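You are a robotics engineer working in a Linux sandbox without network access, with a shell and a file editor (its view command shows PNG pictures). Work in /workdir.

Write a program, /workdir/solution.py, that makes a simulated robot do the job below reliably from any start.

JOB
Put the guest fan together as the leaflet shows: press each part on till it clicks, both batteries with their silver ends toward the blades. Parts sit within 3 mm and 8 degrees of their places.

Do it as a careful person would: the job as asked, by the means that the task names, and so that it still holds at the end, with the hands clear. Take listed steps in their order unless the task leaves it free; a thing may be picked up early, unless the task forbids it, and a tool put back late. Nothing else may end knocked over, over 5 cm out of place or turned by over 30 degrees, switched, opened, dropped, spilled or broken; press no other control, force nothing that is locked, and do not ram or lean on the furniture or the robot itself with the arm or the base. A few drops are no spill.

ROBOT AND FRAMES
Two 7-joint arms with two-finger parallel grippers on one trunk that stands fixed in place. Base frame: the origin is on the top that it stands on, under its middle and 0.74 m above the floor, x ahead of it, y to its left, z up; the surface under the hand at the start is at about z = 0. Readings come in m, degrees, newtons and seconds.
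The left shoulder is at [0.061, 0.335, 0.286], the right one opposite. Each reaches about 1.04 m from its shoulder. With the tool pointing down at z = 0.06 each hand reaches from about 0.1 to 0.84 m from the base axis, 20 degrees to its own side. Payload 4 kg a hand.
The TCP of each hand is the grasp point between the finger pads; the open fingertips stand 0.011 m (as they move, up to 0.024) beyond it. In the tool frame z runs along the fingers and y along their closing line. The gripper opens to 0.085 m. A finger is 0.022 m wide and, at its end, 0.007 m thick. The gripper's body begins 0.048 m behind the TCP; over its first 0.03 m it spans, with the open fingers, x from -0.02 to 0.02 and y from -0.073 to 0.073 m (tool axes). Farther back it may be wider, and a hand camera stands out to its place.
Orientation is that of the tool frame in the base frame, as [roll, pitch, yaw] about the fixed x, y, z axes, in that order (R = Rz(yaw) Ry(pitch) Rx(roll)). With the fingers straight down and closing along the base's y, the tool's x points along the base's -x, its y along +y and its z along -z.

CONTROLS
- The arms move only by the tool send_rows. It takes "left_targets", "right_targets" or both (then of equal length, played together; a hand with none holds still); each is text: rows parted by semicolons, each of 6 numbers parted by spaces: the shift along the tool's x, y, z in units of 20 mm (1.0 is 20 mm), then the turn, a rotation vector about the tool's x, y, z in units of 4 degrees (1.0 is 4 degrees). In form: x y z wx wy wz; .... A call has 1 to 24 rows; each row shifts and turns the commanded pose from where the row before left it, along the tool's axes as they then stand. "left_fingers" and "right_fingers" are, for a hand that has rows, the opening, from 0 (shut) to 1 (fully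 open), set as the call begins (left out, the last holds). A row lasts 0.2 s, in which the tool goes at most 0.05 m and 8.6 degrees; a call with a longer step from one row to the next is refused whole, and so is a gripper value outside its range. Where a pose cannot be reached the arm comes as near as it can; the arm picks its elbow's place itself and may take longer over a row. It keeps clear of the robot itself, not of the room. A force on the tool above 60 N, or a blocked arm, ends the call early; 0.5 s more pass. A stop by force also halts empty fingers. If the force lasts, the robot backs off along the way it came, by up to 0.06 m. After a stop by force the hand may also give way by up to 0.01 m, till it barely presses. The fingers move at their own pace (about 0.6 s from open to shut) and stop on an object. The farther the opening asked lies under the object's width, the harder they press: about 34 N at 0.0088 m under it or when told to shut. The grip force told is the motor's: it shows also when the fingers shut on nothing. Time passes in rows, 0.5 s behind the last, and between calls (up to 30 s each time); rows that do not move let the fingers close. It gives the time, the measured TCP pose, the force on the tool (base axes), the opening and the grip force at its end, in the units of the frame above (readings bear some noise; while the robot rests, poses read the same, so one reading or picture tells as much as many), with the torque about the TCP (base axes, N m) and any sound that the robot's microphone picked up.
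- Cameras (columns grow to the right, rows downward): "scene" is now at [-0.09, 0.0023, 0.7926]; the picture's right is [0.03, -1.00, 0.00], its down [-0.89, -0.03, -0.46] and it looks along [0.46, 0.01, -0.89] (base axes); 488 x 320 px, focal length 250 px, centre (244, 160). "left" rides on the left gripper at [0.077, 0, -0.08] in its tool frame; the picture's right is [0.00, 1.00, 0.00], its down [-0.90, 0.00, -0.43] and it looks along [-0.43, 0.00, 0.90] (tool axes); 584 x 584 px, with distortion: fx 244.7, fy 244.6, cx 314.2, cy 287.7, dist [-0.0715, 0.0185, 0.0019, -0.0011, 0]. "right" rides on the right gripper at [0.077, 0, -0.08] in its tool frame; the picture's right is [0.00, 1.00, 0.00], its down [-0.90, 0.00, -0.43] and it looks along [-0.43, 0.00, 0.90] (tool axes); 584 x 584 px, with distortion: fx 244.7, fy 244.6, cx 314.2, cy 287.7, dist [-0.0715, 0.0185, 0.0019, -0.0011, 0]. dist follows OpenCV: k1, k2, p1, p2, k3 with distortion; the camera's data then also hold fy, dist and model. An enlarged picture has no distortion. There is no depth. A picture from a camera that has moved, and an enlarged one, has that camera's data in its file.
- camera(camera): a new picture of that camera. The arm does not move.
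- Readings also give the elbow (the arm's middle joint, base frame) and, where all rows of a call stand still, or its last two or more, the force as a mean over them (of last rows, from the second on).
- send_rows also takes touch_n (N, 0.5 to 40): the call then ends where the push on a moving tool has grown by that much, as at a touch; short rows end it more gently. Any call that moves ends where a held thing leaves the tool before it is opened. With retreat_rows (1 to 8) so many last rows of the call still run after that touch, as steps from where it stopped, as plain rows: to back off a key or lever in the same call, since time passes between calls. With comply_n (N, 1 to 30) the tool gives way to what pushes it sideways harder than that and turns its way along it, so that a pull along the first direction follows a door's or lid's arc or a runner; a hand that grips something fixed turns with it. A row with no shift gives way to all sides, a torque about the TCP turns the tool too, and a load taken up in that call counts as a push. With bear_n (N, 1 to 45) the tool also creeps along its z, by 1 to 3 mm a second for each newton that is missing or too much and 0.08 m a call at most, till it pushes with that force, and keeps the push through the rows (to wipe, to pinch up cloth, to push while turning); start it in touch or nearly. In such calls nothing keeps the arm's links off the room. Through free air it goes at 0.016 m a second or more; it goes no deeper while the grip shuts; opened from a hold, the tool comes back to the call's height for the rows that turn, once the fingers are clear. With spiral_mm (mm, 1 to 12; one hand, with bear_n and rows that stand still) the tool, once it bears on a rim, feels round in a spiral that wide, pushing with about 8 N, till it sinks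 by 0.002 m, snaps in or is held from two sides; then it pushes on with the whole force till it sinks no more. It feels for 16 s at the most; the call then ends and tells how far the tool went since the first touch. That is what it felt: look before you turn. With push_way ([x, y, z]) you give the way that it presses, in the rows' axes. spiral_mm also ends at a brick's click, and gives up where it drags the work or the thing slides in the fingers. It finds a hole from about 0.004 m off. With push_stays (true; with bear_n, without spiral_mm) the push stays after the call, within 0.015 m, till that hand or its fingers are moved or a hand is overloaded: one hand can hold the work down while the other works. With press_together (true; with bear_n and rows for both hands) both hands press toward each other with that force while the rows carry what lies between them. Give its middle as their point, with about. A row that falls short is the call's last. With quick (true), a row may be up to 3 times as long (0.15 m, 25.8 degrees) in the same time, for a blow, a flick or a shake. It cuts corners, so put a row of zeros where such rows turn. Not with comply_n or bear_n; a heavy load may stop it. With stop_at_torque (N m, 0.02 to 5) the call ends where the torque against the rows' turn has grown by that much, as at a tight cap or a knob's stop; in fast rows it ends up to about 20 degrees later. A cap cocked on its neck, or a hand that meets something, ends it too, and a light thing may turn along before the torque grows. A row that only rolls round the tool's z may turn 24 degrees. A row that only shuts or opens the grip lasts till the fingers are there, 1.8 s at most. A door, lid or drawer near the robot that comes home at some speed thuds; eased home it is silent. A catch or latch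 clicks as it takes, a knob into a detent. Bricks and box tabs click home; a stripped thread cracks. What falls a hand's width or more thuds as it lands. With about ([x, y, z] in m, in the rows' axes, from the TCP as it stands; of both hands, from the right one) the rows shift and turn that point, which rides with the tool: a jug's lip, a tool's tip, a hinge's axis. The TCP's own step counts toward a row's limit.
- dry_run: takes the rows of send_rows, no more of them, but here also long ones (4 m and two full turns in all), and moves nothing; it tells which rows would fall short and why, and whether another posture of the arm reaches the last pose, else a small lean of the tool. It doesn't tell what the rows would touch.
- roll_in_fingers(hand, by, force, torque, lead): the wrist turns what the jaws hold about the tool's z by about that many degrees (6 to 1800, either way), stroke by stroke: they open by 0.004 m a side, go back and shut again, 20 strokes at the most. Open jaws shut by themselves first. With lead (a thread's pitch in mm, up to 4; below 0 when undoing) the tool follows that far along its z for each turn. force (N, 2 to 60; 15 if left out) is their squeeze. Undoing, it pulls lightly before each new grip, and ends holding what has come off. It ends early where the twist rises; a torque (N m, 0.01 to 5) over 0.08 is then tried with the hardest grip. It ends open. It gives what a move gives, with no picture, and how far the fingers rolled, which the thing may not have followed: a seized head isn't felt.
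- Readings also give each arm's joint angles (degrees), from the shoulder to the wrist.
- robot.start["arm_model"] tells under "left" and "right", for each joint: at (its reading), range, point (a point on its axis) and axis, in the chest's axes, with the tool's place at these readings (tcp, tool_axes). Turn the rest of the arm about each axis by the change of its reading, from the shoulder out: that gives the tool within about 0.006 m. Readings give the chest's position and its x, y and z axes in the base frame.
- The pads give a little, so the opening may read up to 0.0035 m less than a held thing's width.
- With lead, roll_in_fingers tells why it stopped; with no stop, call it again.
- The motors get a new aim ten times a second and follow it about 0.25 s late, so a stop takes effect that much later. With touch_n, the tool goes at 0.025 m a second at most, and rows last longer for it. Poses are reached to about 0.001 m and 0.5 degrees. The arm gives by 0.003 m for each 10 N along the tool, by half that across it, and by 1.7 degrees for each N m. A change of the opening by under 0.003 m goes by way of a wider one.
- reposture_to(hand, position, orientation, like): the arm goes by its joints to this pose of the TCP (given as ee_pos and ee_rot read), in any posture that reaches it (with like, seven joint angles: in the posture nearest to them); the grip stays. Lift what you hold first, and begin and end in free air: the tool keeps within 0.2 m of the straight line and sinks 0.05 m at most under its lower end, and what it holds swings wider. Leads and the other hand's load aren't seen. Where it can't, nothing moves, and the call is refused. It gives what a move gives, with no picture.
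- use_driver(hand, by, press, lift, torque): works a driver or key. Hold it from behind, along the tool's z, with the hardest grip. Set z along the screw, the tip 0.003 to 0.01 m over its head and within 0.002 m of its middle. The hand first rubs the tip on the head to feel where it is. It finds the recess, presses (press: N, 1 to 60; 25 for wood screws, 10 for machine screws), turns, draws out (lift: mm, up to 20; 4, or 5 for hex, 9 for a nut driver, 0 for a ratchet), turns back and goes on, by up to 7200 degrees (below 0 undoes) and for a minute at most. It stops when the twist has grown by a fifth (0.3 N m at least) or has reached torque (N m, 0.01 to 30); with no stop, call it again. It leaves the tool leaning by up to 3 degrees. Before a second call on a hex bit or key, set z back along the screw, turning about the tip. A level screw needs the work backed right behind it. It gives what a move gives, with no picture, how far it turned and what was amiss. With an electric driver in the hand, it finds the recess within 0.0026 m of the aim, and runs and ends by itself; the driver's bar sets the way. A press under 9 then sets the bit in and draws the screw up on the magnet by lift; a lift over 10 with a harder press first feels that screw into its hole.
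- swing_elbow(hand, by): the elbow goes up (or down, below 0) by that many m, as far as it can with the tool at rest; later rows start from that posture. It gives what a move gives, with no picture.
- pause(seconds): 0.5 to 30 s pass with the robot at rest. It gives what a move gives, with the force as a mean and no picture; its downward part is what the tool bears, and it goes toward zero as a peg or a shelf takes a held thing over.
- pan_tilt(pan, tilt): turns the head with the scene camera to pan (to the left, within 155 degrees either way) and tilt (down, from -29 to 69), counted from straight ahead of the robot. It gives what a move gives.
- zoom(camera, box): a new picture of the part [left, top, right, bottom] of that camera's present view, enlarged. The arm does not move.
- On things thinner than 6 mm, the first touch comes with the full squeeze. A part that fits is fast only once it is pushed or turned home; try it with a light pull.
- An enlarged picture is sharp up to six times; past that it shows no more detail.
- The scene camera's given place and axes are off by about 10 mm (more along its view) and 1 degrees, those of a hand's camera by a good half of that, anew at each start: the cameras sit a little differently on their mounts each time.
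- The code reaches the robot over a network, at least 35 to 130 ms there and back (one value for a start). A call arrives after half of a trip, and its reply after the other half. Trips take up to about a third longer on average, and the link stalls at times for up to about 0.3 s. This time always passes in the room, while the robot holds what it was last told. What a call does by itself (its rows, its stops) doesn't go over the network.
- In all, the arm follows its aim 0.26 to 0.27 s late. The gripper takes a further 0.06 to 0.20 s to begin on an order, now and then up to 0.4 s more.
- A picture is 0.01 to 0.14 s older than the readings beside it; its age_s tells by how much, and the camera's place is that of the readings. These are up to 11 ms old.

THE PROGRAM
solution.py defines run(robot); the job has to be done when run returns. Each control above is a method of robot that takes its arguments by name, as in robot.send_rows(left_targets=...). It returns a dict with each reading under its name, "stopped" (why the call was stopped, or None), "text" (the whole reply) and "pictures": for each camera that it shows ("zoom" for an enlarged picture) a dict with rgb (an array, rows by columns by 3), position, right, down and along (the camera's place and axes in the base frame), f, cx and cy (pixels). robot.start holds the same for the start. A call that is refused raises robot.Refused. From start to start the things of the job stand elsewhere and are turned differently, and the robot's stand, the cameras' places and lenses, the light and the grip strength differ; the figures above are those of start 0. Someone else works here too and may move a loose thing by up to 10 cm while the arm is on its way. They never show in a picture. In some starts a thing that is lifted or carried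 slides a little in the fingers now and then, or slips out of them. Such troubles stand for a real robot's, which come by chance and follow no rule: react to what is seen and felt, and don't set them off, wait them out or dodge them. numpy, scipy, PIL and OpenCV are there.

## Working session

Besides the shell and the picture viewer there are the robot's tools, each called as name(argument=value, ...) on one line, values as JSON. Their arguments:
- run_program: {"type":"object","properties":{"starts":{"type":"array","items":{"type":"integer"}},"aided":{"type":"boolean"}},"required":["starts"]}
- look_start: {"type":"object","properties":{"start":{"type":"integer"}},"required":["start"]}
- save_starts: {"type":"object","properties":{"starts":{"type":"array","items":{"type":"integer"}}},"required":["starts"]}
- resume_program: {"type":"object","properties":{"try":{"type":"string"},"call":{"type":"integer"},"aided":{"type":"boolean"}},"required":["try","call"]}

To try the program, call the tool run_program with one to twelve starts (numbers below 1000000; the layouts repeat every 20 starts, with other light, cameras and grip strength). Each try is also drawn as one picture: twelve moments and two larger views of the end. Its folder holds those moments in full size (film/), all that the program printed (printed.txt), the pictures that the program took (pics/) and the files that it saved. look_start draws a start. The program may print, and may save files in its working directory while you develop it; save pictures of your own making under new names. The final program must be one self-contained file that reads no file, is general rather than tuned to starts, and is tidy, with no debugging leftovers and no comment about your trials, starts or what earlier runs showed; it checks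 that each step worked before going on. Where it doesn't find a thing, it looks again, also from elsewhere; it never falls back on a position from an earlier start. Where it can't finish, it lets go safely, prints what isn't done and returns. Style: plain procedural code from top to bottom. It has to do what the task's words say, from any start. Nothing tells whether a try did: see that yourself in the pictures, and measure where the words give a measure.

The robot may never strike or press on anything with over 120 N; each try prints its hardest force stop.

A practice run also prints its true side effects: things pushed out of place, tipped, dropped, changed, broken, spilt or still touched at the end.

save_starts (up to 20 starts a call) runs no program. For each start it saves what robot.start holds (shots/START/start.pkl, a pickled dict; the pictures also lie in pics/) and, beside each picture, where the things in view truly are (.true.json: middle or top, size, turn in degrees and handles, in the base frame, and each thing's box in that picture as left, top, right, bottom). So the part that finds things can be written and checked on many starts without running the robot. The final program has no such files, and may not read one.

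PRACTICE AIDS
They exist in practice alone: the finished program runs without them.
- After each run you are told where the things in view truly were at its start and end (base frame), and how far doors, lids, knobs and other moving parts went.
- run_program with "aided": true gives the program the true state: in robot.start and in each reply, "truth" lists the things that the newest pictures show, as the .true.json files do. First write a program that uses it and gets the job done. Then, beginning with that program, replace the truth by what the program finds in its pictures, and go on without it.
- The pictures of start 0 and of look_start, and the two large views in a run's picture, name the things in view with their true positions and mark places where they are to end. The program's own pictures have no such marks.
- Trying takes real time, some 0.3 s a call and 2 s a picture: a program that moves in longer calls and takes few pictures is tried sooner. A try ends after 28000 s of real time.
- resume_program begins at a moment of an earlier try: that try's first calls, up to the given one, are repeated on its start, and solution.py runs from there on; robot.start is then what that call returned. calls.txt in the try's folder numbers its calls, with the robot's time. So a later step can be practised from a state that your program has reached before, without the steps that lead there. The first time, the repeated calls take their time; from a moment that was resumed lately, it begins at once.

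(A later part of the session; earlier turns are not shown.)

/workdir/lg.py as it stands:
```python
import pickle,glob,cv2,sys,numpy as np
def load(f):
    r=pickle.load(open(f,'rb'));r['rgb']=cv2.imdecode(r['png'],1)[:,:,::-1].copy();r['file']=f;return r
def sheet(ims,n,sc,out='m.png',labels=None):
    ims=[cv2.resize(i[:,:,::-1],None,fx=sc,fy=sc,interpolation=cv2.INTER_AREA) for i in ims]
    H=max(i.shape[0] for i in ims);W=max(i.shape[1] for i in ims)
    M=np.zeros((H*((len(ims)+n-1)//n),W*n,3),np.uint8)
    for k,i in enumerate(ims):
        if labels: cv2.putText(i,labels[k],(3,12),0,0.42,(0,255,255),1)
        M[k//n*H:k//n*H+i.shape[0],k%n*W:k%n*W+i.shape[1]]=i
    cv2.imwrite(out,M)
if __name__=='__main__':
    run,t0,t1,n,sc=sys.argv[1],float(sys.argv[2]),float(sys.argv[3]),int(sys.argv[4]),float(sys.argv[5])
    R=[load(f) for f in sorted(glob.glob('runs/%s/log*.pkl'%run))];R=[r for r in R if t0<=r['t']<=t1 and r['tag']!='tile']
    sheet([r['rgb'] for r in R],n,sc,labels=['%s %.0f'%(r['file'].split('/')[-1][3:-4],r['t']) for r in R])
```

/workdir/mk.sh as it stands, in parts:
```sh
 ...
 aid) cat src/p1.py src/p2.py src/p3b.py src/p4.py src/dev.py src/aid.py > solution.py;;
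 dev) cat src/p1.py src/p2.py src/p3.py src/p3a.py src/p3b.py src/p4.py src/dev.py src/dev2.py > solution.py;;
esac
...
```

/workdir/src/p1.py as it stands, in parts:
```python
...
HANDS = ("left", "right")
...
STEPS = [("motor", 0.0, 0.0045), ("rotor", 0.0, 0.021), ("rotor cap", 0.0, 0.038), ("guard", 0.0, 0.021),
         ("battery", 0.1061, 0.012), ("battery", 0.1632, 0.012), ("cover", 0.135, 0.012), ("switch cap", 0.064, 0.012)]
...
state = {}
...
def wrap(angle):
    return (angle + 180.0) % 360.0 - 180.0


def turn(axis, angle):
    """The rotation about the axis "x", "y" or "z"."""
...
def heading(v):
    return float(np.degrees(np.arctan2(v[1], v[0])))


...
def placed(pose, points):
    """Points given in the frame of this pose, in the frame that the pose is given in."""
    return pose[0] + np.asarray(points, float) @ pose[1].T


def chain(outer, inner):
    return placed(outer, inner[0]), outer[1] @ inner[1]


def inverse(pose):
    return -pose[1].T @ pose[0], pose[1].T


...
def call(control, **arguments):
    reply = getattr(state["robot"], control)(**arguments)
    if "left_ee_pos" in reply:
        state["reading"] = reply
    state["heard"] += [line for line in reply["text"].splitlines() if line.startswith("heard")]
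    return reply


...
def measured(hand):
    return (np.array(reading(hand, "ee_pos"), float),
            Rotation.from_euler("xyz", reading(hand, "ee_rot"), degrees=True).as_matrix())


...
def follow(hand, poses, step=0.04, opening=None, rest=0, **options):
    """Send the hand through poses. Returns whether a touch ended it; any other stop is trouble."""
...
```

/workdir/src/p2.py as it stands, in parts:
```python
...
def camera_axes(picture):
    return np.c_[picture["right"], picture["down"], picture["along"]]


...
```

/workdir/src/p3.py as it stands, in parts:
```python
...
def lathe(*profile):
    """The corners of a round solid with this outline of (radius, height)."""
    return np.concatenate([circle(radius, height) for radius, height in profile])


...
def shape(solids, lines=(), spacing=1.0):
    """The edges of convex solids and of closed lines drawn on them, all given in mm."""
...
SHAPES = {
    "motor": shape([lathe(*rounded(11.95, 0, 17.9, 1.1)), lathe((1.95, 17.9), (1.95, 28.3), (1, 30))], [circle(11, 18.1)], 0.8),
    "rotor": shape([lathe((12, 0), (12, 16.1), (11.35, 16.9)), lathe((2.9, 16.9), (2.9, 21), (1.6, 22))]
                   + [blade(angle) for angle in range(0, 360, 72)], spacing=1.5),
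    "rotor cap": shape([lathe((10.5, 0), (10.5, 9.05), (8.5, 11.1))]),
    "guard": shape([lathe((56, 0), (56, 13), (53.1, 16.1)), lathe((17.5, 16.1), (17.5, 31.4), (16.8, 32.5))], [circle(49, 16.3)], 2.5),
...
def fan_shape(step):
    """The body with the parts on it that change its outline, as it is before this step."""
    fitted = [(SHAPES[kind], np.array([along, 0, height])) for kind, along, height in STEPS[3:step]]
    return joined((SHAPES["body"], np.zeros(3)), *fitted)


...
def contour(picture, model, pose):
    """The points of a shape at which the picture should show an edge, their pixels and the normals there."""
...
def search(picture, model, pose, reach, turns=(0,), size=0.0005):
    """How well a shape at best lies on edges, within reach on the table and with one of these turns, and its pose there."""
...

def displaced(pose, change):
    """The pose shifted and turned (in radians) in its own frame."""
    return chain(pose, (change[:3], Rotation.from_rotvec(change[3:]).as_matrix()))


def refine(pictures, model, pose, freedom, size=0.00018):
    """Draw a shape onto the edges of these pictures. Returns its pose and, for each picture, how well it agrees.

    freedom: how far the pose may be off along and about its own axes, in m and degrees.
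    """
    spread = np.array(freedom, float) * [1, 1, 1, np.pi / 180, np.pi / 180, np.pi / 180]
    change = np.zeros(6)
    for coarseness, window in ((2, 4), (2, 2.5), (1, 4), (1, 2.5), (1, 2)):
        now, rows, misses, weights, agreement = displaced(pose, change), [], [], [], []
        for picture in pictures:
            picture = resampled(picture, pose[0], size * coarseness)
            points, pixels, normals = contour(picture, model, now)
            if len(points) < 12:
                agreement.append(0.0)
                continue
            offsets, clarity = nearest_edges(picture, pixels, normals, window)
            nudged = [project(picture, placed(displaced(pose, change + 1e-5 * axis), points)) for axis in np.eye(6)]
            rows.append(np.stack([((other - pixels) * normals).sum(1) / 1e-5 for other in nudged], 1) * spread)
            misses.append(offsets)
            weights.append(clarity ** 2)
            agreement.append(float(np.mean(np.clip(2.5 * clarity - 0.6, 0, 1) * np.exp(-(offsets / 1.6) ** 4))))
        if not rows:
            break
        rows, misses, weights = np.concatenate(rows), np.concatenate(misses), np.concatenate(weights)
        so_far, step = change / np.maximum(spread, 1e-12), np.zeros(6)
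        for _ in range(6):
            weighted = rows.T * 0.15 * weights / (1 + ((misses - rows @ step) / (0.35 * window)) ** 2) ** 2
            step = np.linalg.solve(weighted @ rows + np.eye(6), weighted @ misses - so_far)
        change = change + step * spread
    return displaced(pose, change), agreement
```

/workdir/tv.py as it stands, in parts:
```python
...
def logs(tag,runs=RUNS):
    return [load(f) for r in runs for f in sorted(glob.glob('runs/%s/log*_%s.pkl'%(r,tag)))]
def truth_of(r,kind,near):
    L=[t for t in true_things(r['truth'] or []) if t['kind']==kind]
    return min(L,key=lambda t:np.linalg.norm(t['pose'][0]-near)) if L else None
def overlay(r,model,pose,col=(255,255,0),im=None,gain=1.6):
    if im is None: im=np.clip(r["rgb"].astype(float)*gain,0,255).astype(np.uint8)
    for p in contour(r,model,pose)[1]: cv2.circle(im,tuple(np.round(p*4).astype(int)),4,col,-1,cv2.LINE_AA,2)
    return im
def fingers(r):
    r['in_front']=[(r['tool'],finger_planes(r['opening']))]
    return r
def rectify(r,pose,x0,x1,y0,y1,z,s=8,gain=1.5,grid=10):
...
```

```bash
cd /workdir; python - <<'E'
s=open('src/p3.py').read()
a=s.index('def displaced(');b=s.index('    for coarseness, window')
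s=s[:a]+'''def displaced(pose, change, frame=None):
    """The pose shifted and turned (in radians) along and about the axes of a frame, or else its own."""
    frame = pose if frame is None else frame
    return chain(chain(frame, (change[:3], Rotation.from_rotvec(change[3:]).as_matrix())), chain(inverse(frame), pose))


def refine(pictures, model, pose, freedom, frame=None, size=0.00018):
    """Draw a shape onto the edges of these pictures. Returns its pose and, for each picture, how well it agrees.

    freedom: how far the pose may be off along and about the axes of the frame, in m and degrees.
    """
    spread = np.array(freedom, float) * [1, 1, 1, np.pi / 180, np.pi / 180, np.pi / 180]
    change = np.zeros(6)
'''+s[b:]
s=s.replace("displaced(pose, change), [], [], [], []","displaced(pose, change, frame), [], [], [], []").replace("displaced(pose, change + 1e-5 * axis)","displaced(pose, change + 1e-5 * axis, frame)").replace("return displaced(pose, change), agreement","return displaced(pose, change, frame), agreement")
open('src/p3.py','w').write(s)
E
cat > theld.py <<'E'
from tv import *
H=[fingers(r) for r in logs('held')];prev=None;ims=[]
for r in H:
    k=r['kind'];g=r['guess'];t=truth_of(r,k,g[0]);tool=r['tool']
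    if k=='rotor' :
        g=max(search(r,SHAPES[k],g,.001,range(0,72,2)),key=lambda x:0) if 0 else (g[0],search(r,SHAPES[k],g,.001,range(0,72,2))[1][1])
    fr=(placed(tool,[0,0,.018]),tool[1])
    pose,ag=refine([r],SHAPES[k],g,[.001,.0005,.001,.5,2,.5+2*(k=='rotor')],fr)
    d=tool[1].T@(pose[0]-g[0])*1e3;rv=np.degrees(Rotation.from_matrix(tool[1].T@pose[1]@g[1].T@tool[1]).as_rotvec())
    key=(r['file'].split('/')[1][9:],k,r['step'])
    if key!=prev: print('\n',key,end=' ')
    prev=key
    print('| %d'%(ag[0]*100),' '.join('%.1f'%v for v in np.r_[d,rv[1]]),'(T %s %d)'%((tool[1].T@(t['pose'][0]-g[0])*1e3).round(),t['tilt']) if t and (np.linalg.norm(t['pose'][0]-g[0])>.002 or t['tilt']>2) else '',end=' ')
E
python theld.py
```

```text
 ('42', 'motor', 0) | 62 0.8 -0.6 0.8 0.5  | 67 0.5 -0.7 0.7 0.3  | 72 0.4 -0.5 0.7 -0.1  
 ('42', 'rotor', 1) | 73 -0.1 0.2 -0.3 -0.4  | 69 -0.0 0.3 -0.3 0.2  | 70 -0.0 0.4 -0.3 0.3  
 ('42', 'rotor cap', 2) | 83 -0.3 -0.8 0.1 0.2  | 87 -0.3 0.2 -0.1 0.3  | 88 -0.6 0.2 -0.1 0.1  
 ('42', 'guard', 3) | 76 -0.5 -0.1 0.2 -0.2  | 80 -0.9 0.1 -2.3 -0.9  | 80 -0.6 -0.2 -1.7 -1.0  
 ('42', 'battery', 4) | 81 0.2 -0.4 0.2 0.6  | 80 -0.2 0.7 -0.1 -2.2 (T [1. 0. 1.] 4) | 37 0.0 0.5 0.1 -0.2 (T [-1.  0. -1.] 4) 
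 ('42', 'battery', 5) | 80 0.2 -0.4 1.1 1.2  | 83 0.1 -0.4 0.8 0.9  | 70 0.3 -0.5 0.7 1.1  
 ('42', 'cover', 6) | 82 -0.2 0.1 0.1 -1.2  | 61 0.6 -0.3 -0.1 0.4  | 86 0.5 -0.1 -0.1 -0.7  
 ('42', 'switch cap', 7) | 73 -0.5 -0.5 0.1 -0.6  | 49 0.3 -0.3 0.3 0.2  | 49 0.1 0.0 0.1 -0.1  
 ('40', 'motor', 0) | 68 0.6 0.4 0.2 0.4  | 64 0.5 0.0 0.8 0.1  | 71 0.2 0.1 0.8 -0.9  
 ('40', 'rotor', 1) | 75 0.6 0.5 0.2 0.4  | 73 0.6 0.3 0.2 -0.4  | 72 0.8 -0.1 0.1 -0.4  
 ('40', 'rotor cap', 2) | 87 0.0 0.2 0.4 0.1  | 84 0.1 -0.1 0.3 0.3  | 89 0.1 -0.3 0.1 0.1  
 ('40', 'guard', 3) | 78 0.6 -0.9 0.3 -0.2  | 76 -0.2 -0.7 -0.2 -0.5  | 79 -0.3 -1.0 0.1 -0.5  
 ('40', 'battery', 4) | 76 0.3 -0.9 0.9 0.5  | 64 0.4 -0.1 0.5 -1.4  | 59 0.4 -0.1 0.2 0.2  
 ('40', 'battery', 5) | 78 0.4 -0.8 0.8 1.6  | 83 0.3 -0.1 1.0 -0.1  | 71 0.5 -0.1 0.8 0.0  
 ('40', 'cover', 6) | 83 0.5 -0.2 0.1 -0.8  | 77 -0.9 0.2 0.6 -0.3  | 76 0.3 -0.4 0.2 -0.6  
 ('40', 'switch cap', 7) | 48 0.4 -0.0 0.2 0.0  | 56 0.9 -0.4 0.7 0.8  | 58 0.5 0.2 0.3 -0.2  
 ('45', 'motor', 0) | 74 -0.4 -0.2 -0.3 -1.2  | 79 -0.4 0.4 -0.5 -1.2  | 78 -0.2 0.3 -0.4 -1.3  
 ('45', 'rotor', 1) | 77 -0.5 1.0 -0.4 -0.4  | 72 -0.8 0.7 -0.6 0.0  | 74 -0.8 0.2 -0.5 -0.2  
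 ('45', 'rotor cap', 2) | 71 0.1 0.6 0.0 -0.1  | 87 -0.4 0.3 -0.2 0.1  | 86 -0.4 0.4 -0.1 0.2  
 ('45', 'guard', 3) | 80 -0.4 0.6 0.3 0.0  | 77 0.2 0.1 0.3 0.1  | 75 0.3 0.2 0.4 0.1  
 ('45', 'battery', 4) | 63 -0.1 0.7 0.3 0.9  | 84 0.3 -0.3 0.8 0.3  | 81 -0.3 0.1 0.2 0.1  
 ('45', 'battery', 5) | 75 -0.4 0.4 0.3 0.2  | 86 0.3 0.1 1.0 0.2 (T [ 1. -0. -0.] 3) | 81 0.2 0.0 0.7 -0.0  
 ('45', 'cover', 6) | 82 0.4 -0.0 0.5 0.2  | 79 -0.3 -0.4 0.6 -0.2  | 84 -0.0 -0.2 0.4 -0.1  
 ('45', 'switch cap', 7) | 70 -0.4 0.6 -0.3 -0.3  | 60 0.6 0.2 0.4 0.0  | 70 0.2 0.2 0.0 -0.0  
 ('47', 'motor', 0) | 58 -0.8 -0.3 0.1 -1.1  | 62 0.5 0.1 0.0 1.0  | 61 0.7 0.1 0.3 0.8  
 ('47', 'rotor', 1) | 67 -0.5 -0.4 -0.6 -0.4  | 69 -0.1 0.3 -0.4 -0.8  | 67 -0.0 0.0 -0.1 -0.8  
 ('47', 'rotor cap', 2) | 84 0.1 -0.6 0.2 0.3  | 82 0.0 0.0 -0.1 0.1  | 83 0.2 0.1 -0.1 -0.2  
 ('47', 'guard', 3) | 80 1.2 0.3 -0.2 -0.1  | 80 1.0 -0.2 0.9 -0.3  | 80 1.3 0.4 0.1 -0.1  
 ('47', 'battery', 4) | 87 0.0 0.5 0.1 0.6  | 85 0.2 0.3 0.2 0.4  | 95 -0.1 0.8 -0.1 0.6  
 ('47', 'battery', 5) | 63 0.7 -0.0 0.5 -0.9 (T [1. 0. 1.] 3) | 84 -0.2 -0.5 0.6 0.4 (T [1. 1. 0.] 3) | 84 -0.1 -0.8 0.6 0.5  
 ('47', 'cover', 6) | 58 -0.3 0.0 0.3 0.6 (T [-0.  0.  3.] 2) | 89 -0.1 0.0 1.8 -0.0 (T [-1. -1.  2.] 1) | 81 0.3 0.2 -0.5 -0.0  
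 ('47', 'switch cap', 7) | 69 -0.6 -0.0 -0.1 -0.4  | 70 -0.9 -0.2 -0.4 -0.8  | 77 -0.5 -0.0 -0.3 -0.5  
 ('49', 'motor', 0) | 58 0.5 0.3 0.7 -0.3  | 65 0.4 0.8 -0.2 0.3  | 67 0.2 0.6 0.2 -0.3  
 ('49', 'rotor', 1) | 72 -0.0 0.4 0.1 0.2  | 74 -0.2 -0.3 -0.4 0.2  | 75 0.0 -0.3 -0.0 0.2  
 ('49', 'rotor cap', 2) | 82 -0.1 0.4 0.2 -0.2  | 72 -0.3 0.6 -0.1 0.1  | 76 -0.1 0.6 -0.0 0.0  
 ('49', 'guard', 3) | 79 0.8 0.4 0.2 -0.0  | 18 -0.9 -0.0 0.0 -0.4 (T [ 0. -1. 10.] 2) | 44 -0.1 -0.4 -0.3 -0.9  
 ('49', 'battery', 4) | 82 -0.3 -0.0 -0.5 1.1 (T [ 0.  0. -2.] 0) | 85 -0.0 -0.3 0.7 0.7  | 71 0.4 -0.6 0.2 -0.3  | 75 0.2 -0.6 0.7 0.6  | 76 0.1 -0.6 0.7 0.3  | 66 0.8 -0.2 0.6 0.8  | 84 0.1 -0.4 0.8 0.2  | 61 0.7 0.0 0.4 -0.0  | 78 0.6 -0.3 0.6 -0.4  | 78 -0.3 -0.5 0.5 0.4  | 77 0.4 -0.3 0.6 0.3  | 78 0.3 -0.4 0.6 0.3  | 74 -0.2 -0.6 0.3 0.3  | 47 0.0 -0.2 -0.2 -0.7 (T [1. 0. 1.] 3) | 69 1.0 -0.4 0.6 1.5 (T [0. 0. 1.] 3) | 77 -0.1 -0.7 0.7 0.5  | 77 0.7 -0.2 0.3 -0.6  | 74 0.6 -0.4 0.3 -0.5  
 ('51', 'motor', 0) | 69 0.1 -0.1 0.5 0.3  | 62 1.2 0.0 0.3 1.7  | 73 0.3 -0.1 0.4 0.2  
 ('51', 'rotor', 1) | 68 0.6 1.0 0.2 0.4  | 66 0.4 0.9 -0.3 0.4  | 62 0.3 1.0 -0.2 0.2  
 ('52', 'motor', 0) | 58 0.5 0.6 0.6 0.3  | 63 0.5 0.4 0.4 0.7  | 58 -0.3 0.6 0.1 -0.0  
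 ('52', 'rotor', 1) | 70 0.6 0.6 0.1 0.3  | 65 0.0 0.6 -0.1 0.2  | 67 0.1 0.2 -0.5 0.1  
 ('52', 'rotor cap', 2) | 90 0.4 0.1 0.1 -0.0  | 87 -0.2 0.7 0.2 -0.0  | 82 -0.4 0.8 -0.0 0.0  
 ('52', 'guard', 3) | 72 0.1 0.4 0.2 0.0  | 43 0.1 1.0 -0.7 0.4  | 74 -0.5 0.4 0.2 -0.1  
 ('52', 'battery', 4) | 71 -0.1 0.8 0.5 0.9  | 63 0.2 0.4 0.3 0.4  | 72 -0.0 0.7 0.4 0.5  
 ('52', 'battery', 5) | 78 -0.8 0.5 0.1 0.8  | 51 -0.6 -0.5 -0.3 0.8  | 84 -0.9 -0.9 0.0 1.0  
 ('52', 'cover', 6) | 69 -0.0 -0.4 -0.0 -0.1 (T [-0. -1.  0.] 7) | 62 0.7 -0.4 0.2 0.8 (T [ 1. -0.  0.] 6) | 73 -1.2 0.1 -0.3 -1.5 (T [-0. -0. -0.] 6) | 74 -0.7 -0.1 -0.3 -1.0 (T [ 0. -0.  0.] 5) 
 ('52', 'switch cap', 7) | 65 -0.1 -0.0 -0.1 -0.4  | 61 -0.7 0.1 -0.5 -0.4  | 43 -0.2 0.0 -0.2 -0.2  
```

```bash
cd /workdir; python - <<'E'
from tv import *
R=[load(f) for f in sorted(glob.glob('runs/022_start40/log*.pkl'))]
for r in R:
    if r['tag'] in('part','held','body') and r['step']<2:
        p,A=chain(inverse(r['tool']),(r['position'],camera_axes(r)))
        print(r['tag'],r['hand'],r['t'],(p*1e3).round(2),Rotation.from_matrix(A).as_euler('xyz',degrees=True).round(2),round(r['cx']),round(r['cy']),r['age_s'],r['position'])
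E
grep -n -A3 zoom runs/022_start40/calls.txt | sed -n 60,75p | cut -c1-220
```

```text
part right 82.3 [ 80.17   2.22 -88.86] [-26.04   0.02  90.35] 293 437 0.026 [0.14 0.21 0.21]
part right 83.7 [ 80.37   1.9  -88.77] [-26.04   0.07  90.26] 289 155 0.024 [0.14 0.21 0.15]
held right 92.8 [ 80.46   1.85 -88.76] [-26.03   0.04  90.2 ] 309 -34 0.024 [0.14 0.21 0.19]
body right 97.2 [ 81.04   1.57 -88.9 ] [-25.98  -0.01  90.14] 264 437 0.041 [0.28 0.06 0.19]
held right 97.2 [ 81.15   1.37 -89.  ] [-25.98  -0.01  90.1 ] 309 -34 0.034 [0.28 0.06 0.19]
body right 101.0 [ 81.29   1.52 -88.93] [-25.98   0.04  90.21] 254 385 0.048 [0.28 0.06 0.14]
held right 101.0 [ 81.29   1.52 -89.03] [-25.98   0.03  90.22] 309 -34 0.027 [0.28 0.06 0.14]
part right 119.4 [ 80.57   3.03 -88.42] [-26.02   0.14  90.35] 292 289 0.047 [0.32 0.39 0.23]
part right 121.0 [ 80.58   1.78 -88.83] [-26.     0.1   90.22] 296 203 0.03 [0.32 0.39 0.17]
held right 130.2 [ 81.4    1.86 -89.04] [-26.03   0.11  90.26] 298 190 0.023 [0.32 0.39 0.21]
body right 133.8 [ 81.13   2.12 -88.2 ] [-25.96  -0.03  90.28] 242 378 0.021 [0.25 0.07 0.2 ]
held right 133.8 [ 81.06   1.87 -88.42] [-25.97  -0.01  90.25] 299 189 0.037 [0.25 0.07 0.2 ]
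body right 136.5 [ 81.59   1.62 -88.91] [-25.99  -0.04  90.28] 228 367 0.035 [0.25 0.07 0.18]
held right 136.5 [ 81.56   1.62 -88.82] [-25.98  -0.05  90.27] 299 189 0.031 [0.25 0.07 0.18]
71-71 103.0 s send_rows
72-72 103.9 s send_rows
--
82:82 119.5 s zoom
83-83 121.0 s send_rows
84:84 121.1 s zoom
85-85 121.9 s send_rows
86-86 124.2 s send_rows
87-87 125.0 s send_rows
--
92:92 130.3 s zoom
93-93 133.8 s send_rows
94:94 133.8 s zoom
95:95 134.0 s zoom
96-96 134.9 s send_rows
97-97 136.5 s send_rows
```

```bash
cd /workdir; cat > src/x7.py <<'E'

def run(robot):
    state.update(robot=robot, reading=robot.start, heard=[], parked=dict.fromkeys(HANDS, False), leaflet=None, body=None, things=[], held=None, failed=[], step=0, mounts={})
    state["aim"] = {hand: measured(hand) for hand in HANDS}
    h="right"
    def show(tag):
        r=call("zoom",camera=h,box=[280,280,300,300]);z=r["pictures"]["zoom"]
        p,A=chain(inverse(measured(h)),(z["position"],camera_axes(z)))
        return "%s %s %s"%(tag,(p*1e3).round(2),((measured(h)[0]-state["aim"][h][0])*1e3).round(1))
    v=robot.start["pictures"][h];print((chain(inverse(measured(h)),(v["position"],camera_axes(v)))[0]*1e3).round(2))
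    for d in ([0,-.1,-.1],[0,0,-.05],[.05,0,0],[0,0,.03],[0.001,0,0],[0,0.001,0]):
        follow(h,[(state["aim"][h][0]+d,state["aim"][h][1])],step=.02)
        a=show("a");call("pause",seconds=0.5);b=show("b");call("pause",seconds=2);print(a,b,show("c"))
    print(list(call("zoom",camera=h,box=[280,280,300,300])))
E
cat src/p1.py src/p2.py src/x7.py > solution.py
```

```text
(no output)
```

run_program(starts=[40])

```text
start 40: the program ran to its end; ended at 32 s after 37 calls; force stops 0; side effects: none; picture: runs/024_start40/film.png
truly, at the start (base frame, m): fan body middle [0.274, 0.043, 0.013], turned -12.0 degrees; fan motor middle [0.2, 0.162, 0.015], turned -36.0 degrees; five-blade rotor middle [0.301, 0.343, 0.016], turned -105.0 degrees; rotor cap middle [0.451, 0.095, 0.006], turned 92.0 degrees; fan guard middle [0.436, 0.305, 0.021], turned -90.0 degrees; blue battery middle [0.361, -0.285, 0.012], turned -111.0 degrees; blue battery middle [0.466, -0.041, 0.007], turned -99.0 degrees; battery cover middle [0.31, -0.097, 0.009], turned -30.0 degrees; switch cap middle [0.46, -0.112, 0.006], turned 24.0 degrees; guest fan leaflet middle [0.626, -0.011, 0.133], turned -91.0 degrees; fan head tray middle [0.371, 0.295, 0.006], turned -90.0 degrees; fan handle tray middle [0.335, -0.306, 0.006], turned -92.0 degrees
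truly, at the end (base frame, m): fan body middle [0.274, 0.043, 0.013], turned -12.0 degrees; fan motor middle [0.2, 0.162, 0.015], turned -36.0 degrees; five-blade rotor middle [0.301, 0.343, 0.016], turned -105.0 degrees; rotor cap middle [0.451, 0.095, 0.006], turned 92.0 degrees; fan guard middle [0.436, 0.305, 0.021], turned -90.0 degrees; blue battery middle [0.361, -0.285, 0.012], turned -111.0 degrees; blue battery middle [0.466, -0.041, 0.007], turned -99.0 degrees; battery cover middle [0.31, -0.097, 0.009], turned -30.0 degrees; switch cap middle [0.46, -0.112, 0.006], turned 24.0 degrees; guest fan leaflet middle [0.626, -0.011, 0.133], turned -91.0 degrees; fan handle tray middle [0.335, -0.306, 0.006], turned -92.0 degrees; fan head tray middle [0.371, 0.295, 0.006], turned -90.0 degrees
[ 76.5  -0.1 -80. ]
a [ 76.64  -0.   -80.47] [ 0.4 -0.1 -0.1] b [ 76.6  -0.1 -80.3] [0.5 0.4 0.4] c [ 76.6  -0.1 -80.3] [0.5 0.4 0.4]
a [ 76.44  -0.11 -80.47] [-0.8 -0.3 -0.8] b [ 76.6  -0.  -80.1] [-0.5 -0.5  0. ] c [ 76.6  -0.  -80.1] [-0.5 -0.5 -0.1]
a [ 77.04   0.   -79.87] [ 0.3  0.1 -0.8] b [ 76.8   0.  -80.1] [-0.1  0.2 -0.8] c [ 76.9   0.  -80.1] [-0.1  0.2 -0.9]
a [ 7.666e+01  4.000e-02 -7.973e+01] [0.9 1.2 0. ] b [ 76.2  -0.3 -80.2] [ 0.2  1.3 -0.9] c [ 76.3  -0.3 -80.1] [ 0.3  1.3 -0.8]
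a [ 76.5   0.  -80.1] [ 0.6  0.1 -0.7] b [ 76.4  -0.1 -80.2] [ 0.5  0.2 -0.8] c [ 76.4  -0.1 -80.2] [ 0.5  0.2 -0.8]
a [ 76.4   0.  -80.2] [ 0.5  0.4 -0.7] b [ 76.4   0.  -80.3] [ 0.5  0.3 -0.7] c [ 76.4   0.  -80.2] [ 0.5  0.3 -0.7]
['stopped', 'text', '13.90 times; it has an f, cx and cy of its own', 'pictures']
```

```bash
cd /workdir; cat > tbody.py <<'E'
from tv import *
rng=np.random.default_rng(0)
def occl(r):
    fingers(r)
    if r.get('held'):
        k=r['held']['kind']
        r['in_front'].append((chain(r['tool'],r['held']['in_hand']),SHAPES[k]['planes'] if k!='rotor' else shape([lathe((44,0),(44,8),(12,17))])['planes']))
    return r
prev=None;ref=None
for r in [occl(r) for r in logs('body')]:
    run=r['file'].split('/')[1][9:];st=r['step'];t=truth_of(r,'body',np.zeros(3))
    if not t: continue
    if run!=prev or np.linalg.norm(ref[0]-t['pose'][0])>.003: ref=t['pose'];print('\n',run,end=' ')
    prev=run
    M=fan_shape(st);g=(ref[0]+np.r_[rng.normal(0,.0015,2),0],ref[1]@turn('z',rng.normal(0,.4)))
    seat=np.array([STEPS[st][1],0,0])
    sc,p=search(r,M,g,.006)
    p,ag=refine([r],M,p,[.002,.002,0,0,0,.7],(placed(p,seat),p[1]))
    d=ref[1].T@(placed(p,seat)-placed(ref,seat))*1e3
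    print('|%d:%d n%d %.1f %.1f %.1f'%(st,ag[0]*100,len(contour(r,M,p)[0]),d[0],d[1],wrap(heading(p[1][:,0])-heading(ref[1][:,0]))),end=' ')
    if st<3 and ag[0]>.6: ref=p
E
python tbody.py
```

```text
 42 |0:79 n794 0.2 0.5 0.4 |0:78 n695 -0.1 -0.1 0.0 |1:95 n207 0.7 0.2 -0.3 |1:95 n246 0.0 0.1 0.0 |2:84 n731 -0.8 1.0 -0.3 |2:92 n631 0.1 -0.1 -0.0 |3:63 n442 -1.4 -1.3 -0.2 |3:68 n196 1.8 -1.6 -0.1 |4:82 n537 -0.3 0.8 -0.4 |4:75 n310 0.2 0.5 -0.3 |5:67 n214 3.2 0.6 -0.3 |5:71 n136 1.3 0.8 -0.1 |6:57 n157 2.7 0.5 0.3 |6:78 n45 0.3 0.0 0.7 |7:84 n355 1.0 0.8 0.1 |7:80 n266 3.6 0.5 0.4 |7:79 n852 0.9 1.3 -0.1 |7:84 n654 0.7 1.1 0.1 
 40 |0:85 n806 -0.0 -0.4 0.2 |0:83 n703 0.1 -0.0 -0.0 |1:83 n644 0.3 0.8 -0.2 |1:84 n644 -0.1 0.3 -0.1 
 40 |2:84 n798 0.8 1.3 -0.4 |2:85 n797 0.0 0.0 -0.2 |3:78 n265 -0.9 -2.8 0.3 |3:88 n113 1.8 -2.1 0.2 |4:80 n317 -0.1 0.5 0.3 |4:69 n314 0.5 0.6 0.1 |5:62 n297 1.0 0.5 0.4 |5:59 n154 -2.1 0.2 0.7 |6:78 n78 -1.0 0.0 -0.1 |6:61 n59 -0.1 -0.1 0.4 |7:81 n367 -0.3 -0.3 0.1 |7:82 n241 -0.0 -0.5 0.2 |7:94 n182 -1.2 -0.2 0.5 |7:78 n170 -8.1 0.1 0.2 
 45 |0:88 n492 0.4 -0.1 0.1 |0:92 n251 -0.2 0.0 0.1 |1:88 n334 0.5 1.0 0.4 |1:82 n329 -0.1 -0.0 0.3 |2:51 n605 1.6 -0.7 0.1 |2:54 n598 1.4 -0.6 -0.8 |3:72 n622 0.0 0.1 -0.5 |3:71 n394 -0.0 -0.4 -0.4 |4:73 n335 2.0 -2.0 -0.8 |4:60 n301 1.6 -2.8 -0.2 |5:59 n328 1.0 -1.9 -0.4 |5:51 n157 2.8 -3.7 0.2 |6:59 n129 1.8 -2.1 -0.7 |6:67 n54 1.7 -3.9 0.5 |7:87 n471 1.6 -0.9 -0.9 |7:83 n269 1.9 -1.2 -0.8 |7:88 n508 1.5 -0.8 -0.9 |7:63 n212 2.0 -0.6 -0.8 
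 47 |0:60 n565 -2.7 -1.1 0.4 |0:62 n627 3.5 0.8 -0.3 |1:91 n426 -0.7 0.2 -0.2 |1:56 n436 1.9 -0.2 0.1 |2:86 n632 1.0 -0.2 0.1 |2:83 n616 -0.2 -0.1 0.0 |3:67 n247 -0.4 -1.3 0.3 |3:78 n103 0.0 -0.1 0.1 |4:83 n524 -0.9 -0.3 -0.4 |4:79 n331 -1.0 0.1 -0.4 |5:64 n218 -0.2 0.3 -0.1 |5:66 n190 -4.3 0.3 -0.0 |6:91 n426 -0.1 0.8 0.1 |6:86 n327 -0.2 1.2 0.2 |7:82 n355 1.3 0.7 -0.2 |7:83 n195 2.2 0.8 -0.2 |7:91 n167 0.4 0.5 -0.2 |7:77 n163 -4.0 0.6 -0.1 
 49 |0:83 n444 0.3 0.2 0.4 |0:80 n294 -0.0 -0.1 -0.8 |1:80 n716 0.3 0.5 0.3 |1:82 n690 0.2 -0.2 0.1 |2:50 n528 -2.7 0.3 0.0 |2:74 n448 -1.3 -0.1 0.4 |3:87 n621 0.5 0.5 -0.4 |3:76 n495 2.1 0.3 -0.5 |4:78 n400 1.2 0.7 -0.6 |4:65 n322 4.0 0.6 -0.3 |4:66 n434 5.0 0.5 -0.7 |4:66 n410 1.8 0.9 -0.2 |4:76 n337 0.8 0.5 -0.7 |4:77 n393 0.9 0.7 -0.7 |4:66 n319 4.8 0.4 -0.3 |4:79 n420 0.2 0.7 -0.8 |4:67 n316 5.6 0.2 -0.8 |4:75 n390 0.1 0.0 -0.8 |4:56 n319 5.0 -0.3 -0.8 
 51 |0:84 n583 -0.3 -0.3 0.1 |0:88 n278 0.0 -0.1 -0.5 |1:48 n345 2.2 1.9 -0.0 |1:68 n313 0.5 1.6 -1.0 
 52 |0:81 n775 -0.2 -0.3 -0.3 |0:80 n655 -0.1 -0.3 -0.0 |1:78 n697 0.6 0.3 0.2 |1:79 n673 -0.3 0.1 -0.1 |2:83 n689 -0.3 -0.4 0.2 |2:82 n665 -0.1 -0.1 -0.0 |3:83 n576 -0.1 -0.6 0.0 |3:79 n387 -0.1 0.2 -0.1 |4:73 n305 -3.6 -0.1 0.1 |4:64 n304 -3.5 -0.6 0.2 |5:84 n878 -1.4 -1.3 -0.2 |5:77 n789 -2.0 -1.5 -0.2 |6:0 n0 -1.0 -1.3 0.1 |6:0 n0 1.4 0.1 0.2 |7:82 n421 -0.7 -1.8 0.3 |7:90 n221 -0.4 -2.2 0.4 |7:88 n486 -0.5 -2.2 -0.1 |7:88 n499 -0.3 -1.6 0.5 
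```

```bash
cd /workdir; sed -i 's/^prev=None;ref=None/prev=None;ref=None;ims=[];lab=[]/' tbody.py; cat >> tbody.py <<'E'
    if np.linalg.norm(d)>2.6 and len(ims)<16: ims.append(overlay(r,M,p,gain=1.2));lab.append('%s %d %s'%(run,st,d[:2].round(1)))
sheet(ims,4,.85,labels=lab)
E
python tbody.py >/dev/null
```

```text
(no output)
```

View /workdir/m.png

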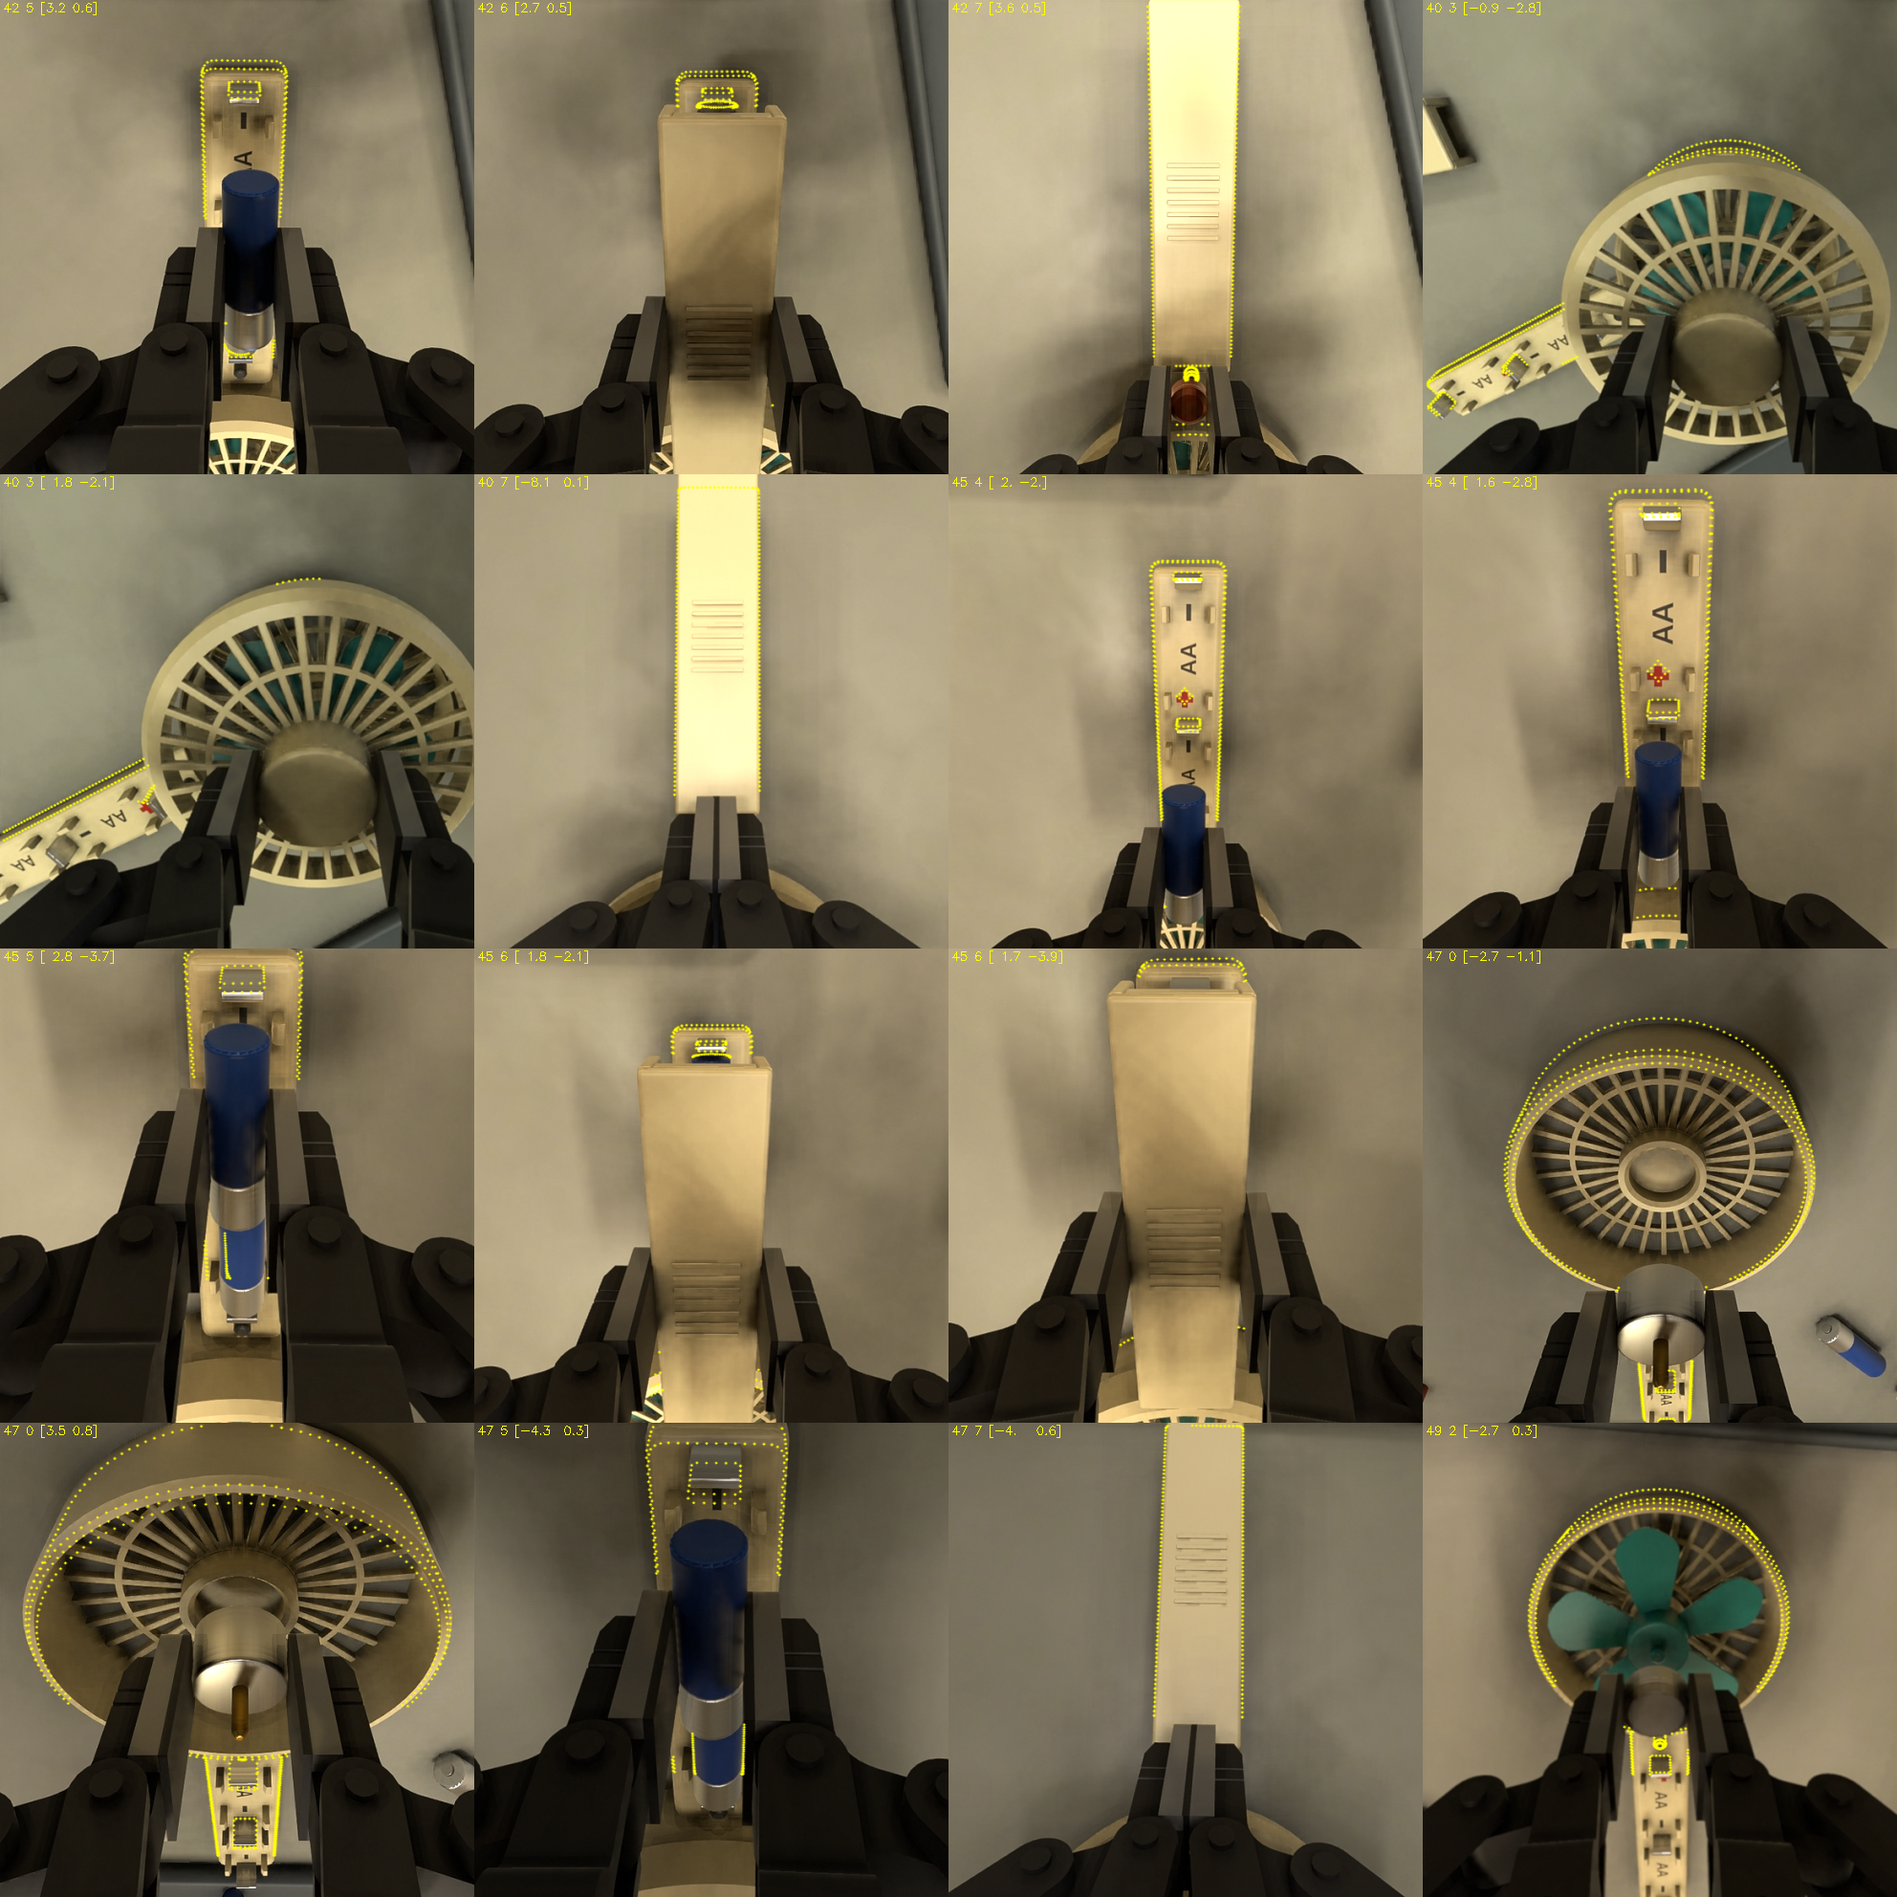

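```bash
cd /workdir; python - <<'E'
from tv import *
C=logs('body',['022_start40']);r=[r for r in C if r['step']==4][1]
r2=[r for r in logs('body',['022_start45']) if r['step']==3][0]
ims=[]
for r in (r,r2):
    fingers(r)
    t=truth_of(r,'body',np.zeros(3));M=SHAPES['body']
    p=search(r,M,t['pose'],.003,np.arange(-1,1,.25),.0003)[1];p,ag=refine([r],M,p,[.002,.002,0,0,0,.7]);print(ag)
    ims.append(rectify(r,p,100,205,-18,18,12,16,1.1,5))
sheet(ims,1,1)
E
```

```text
[0.6583369854373179]
[0.6593104806184564]
```

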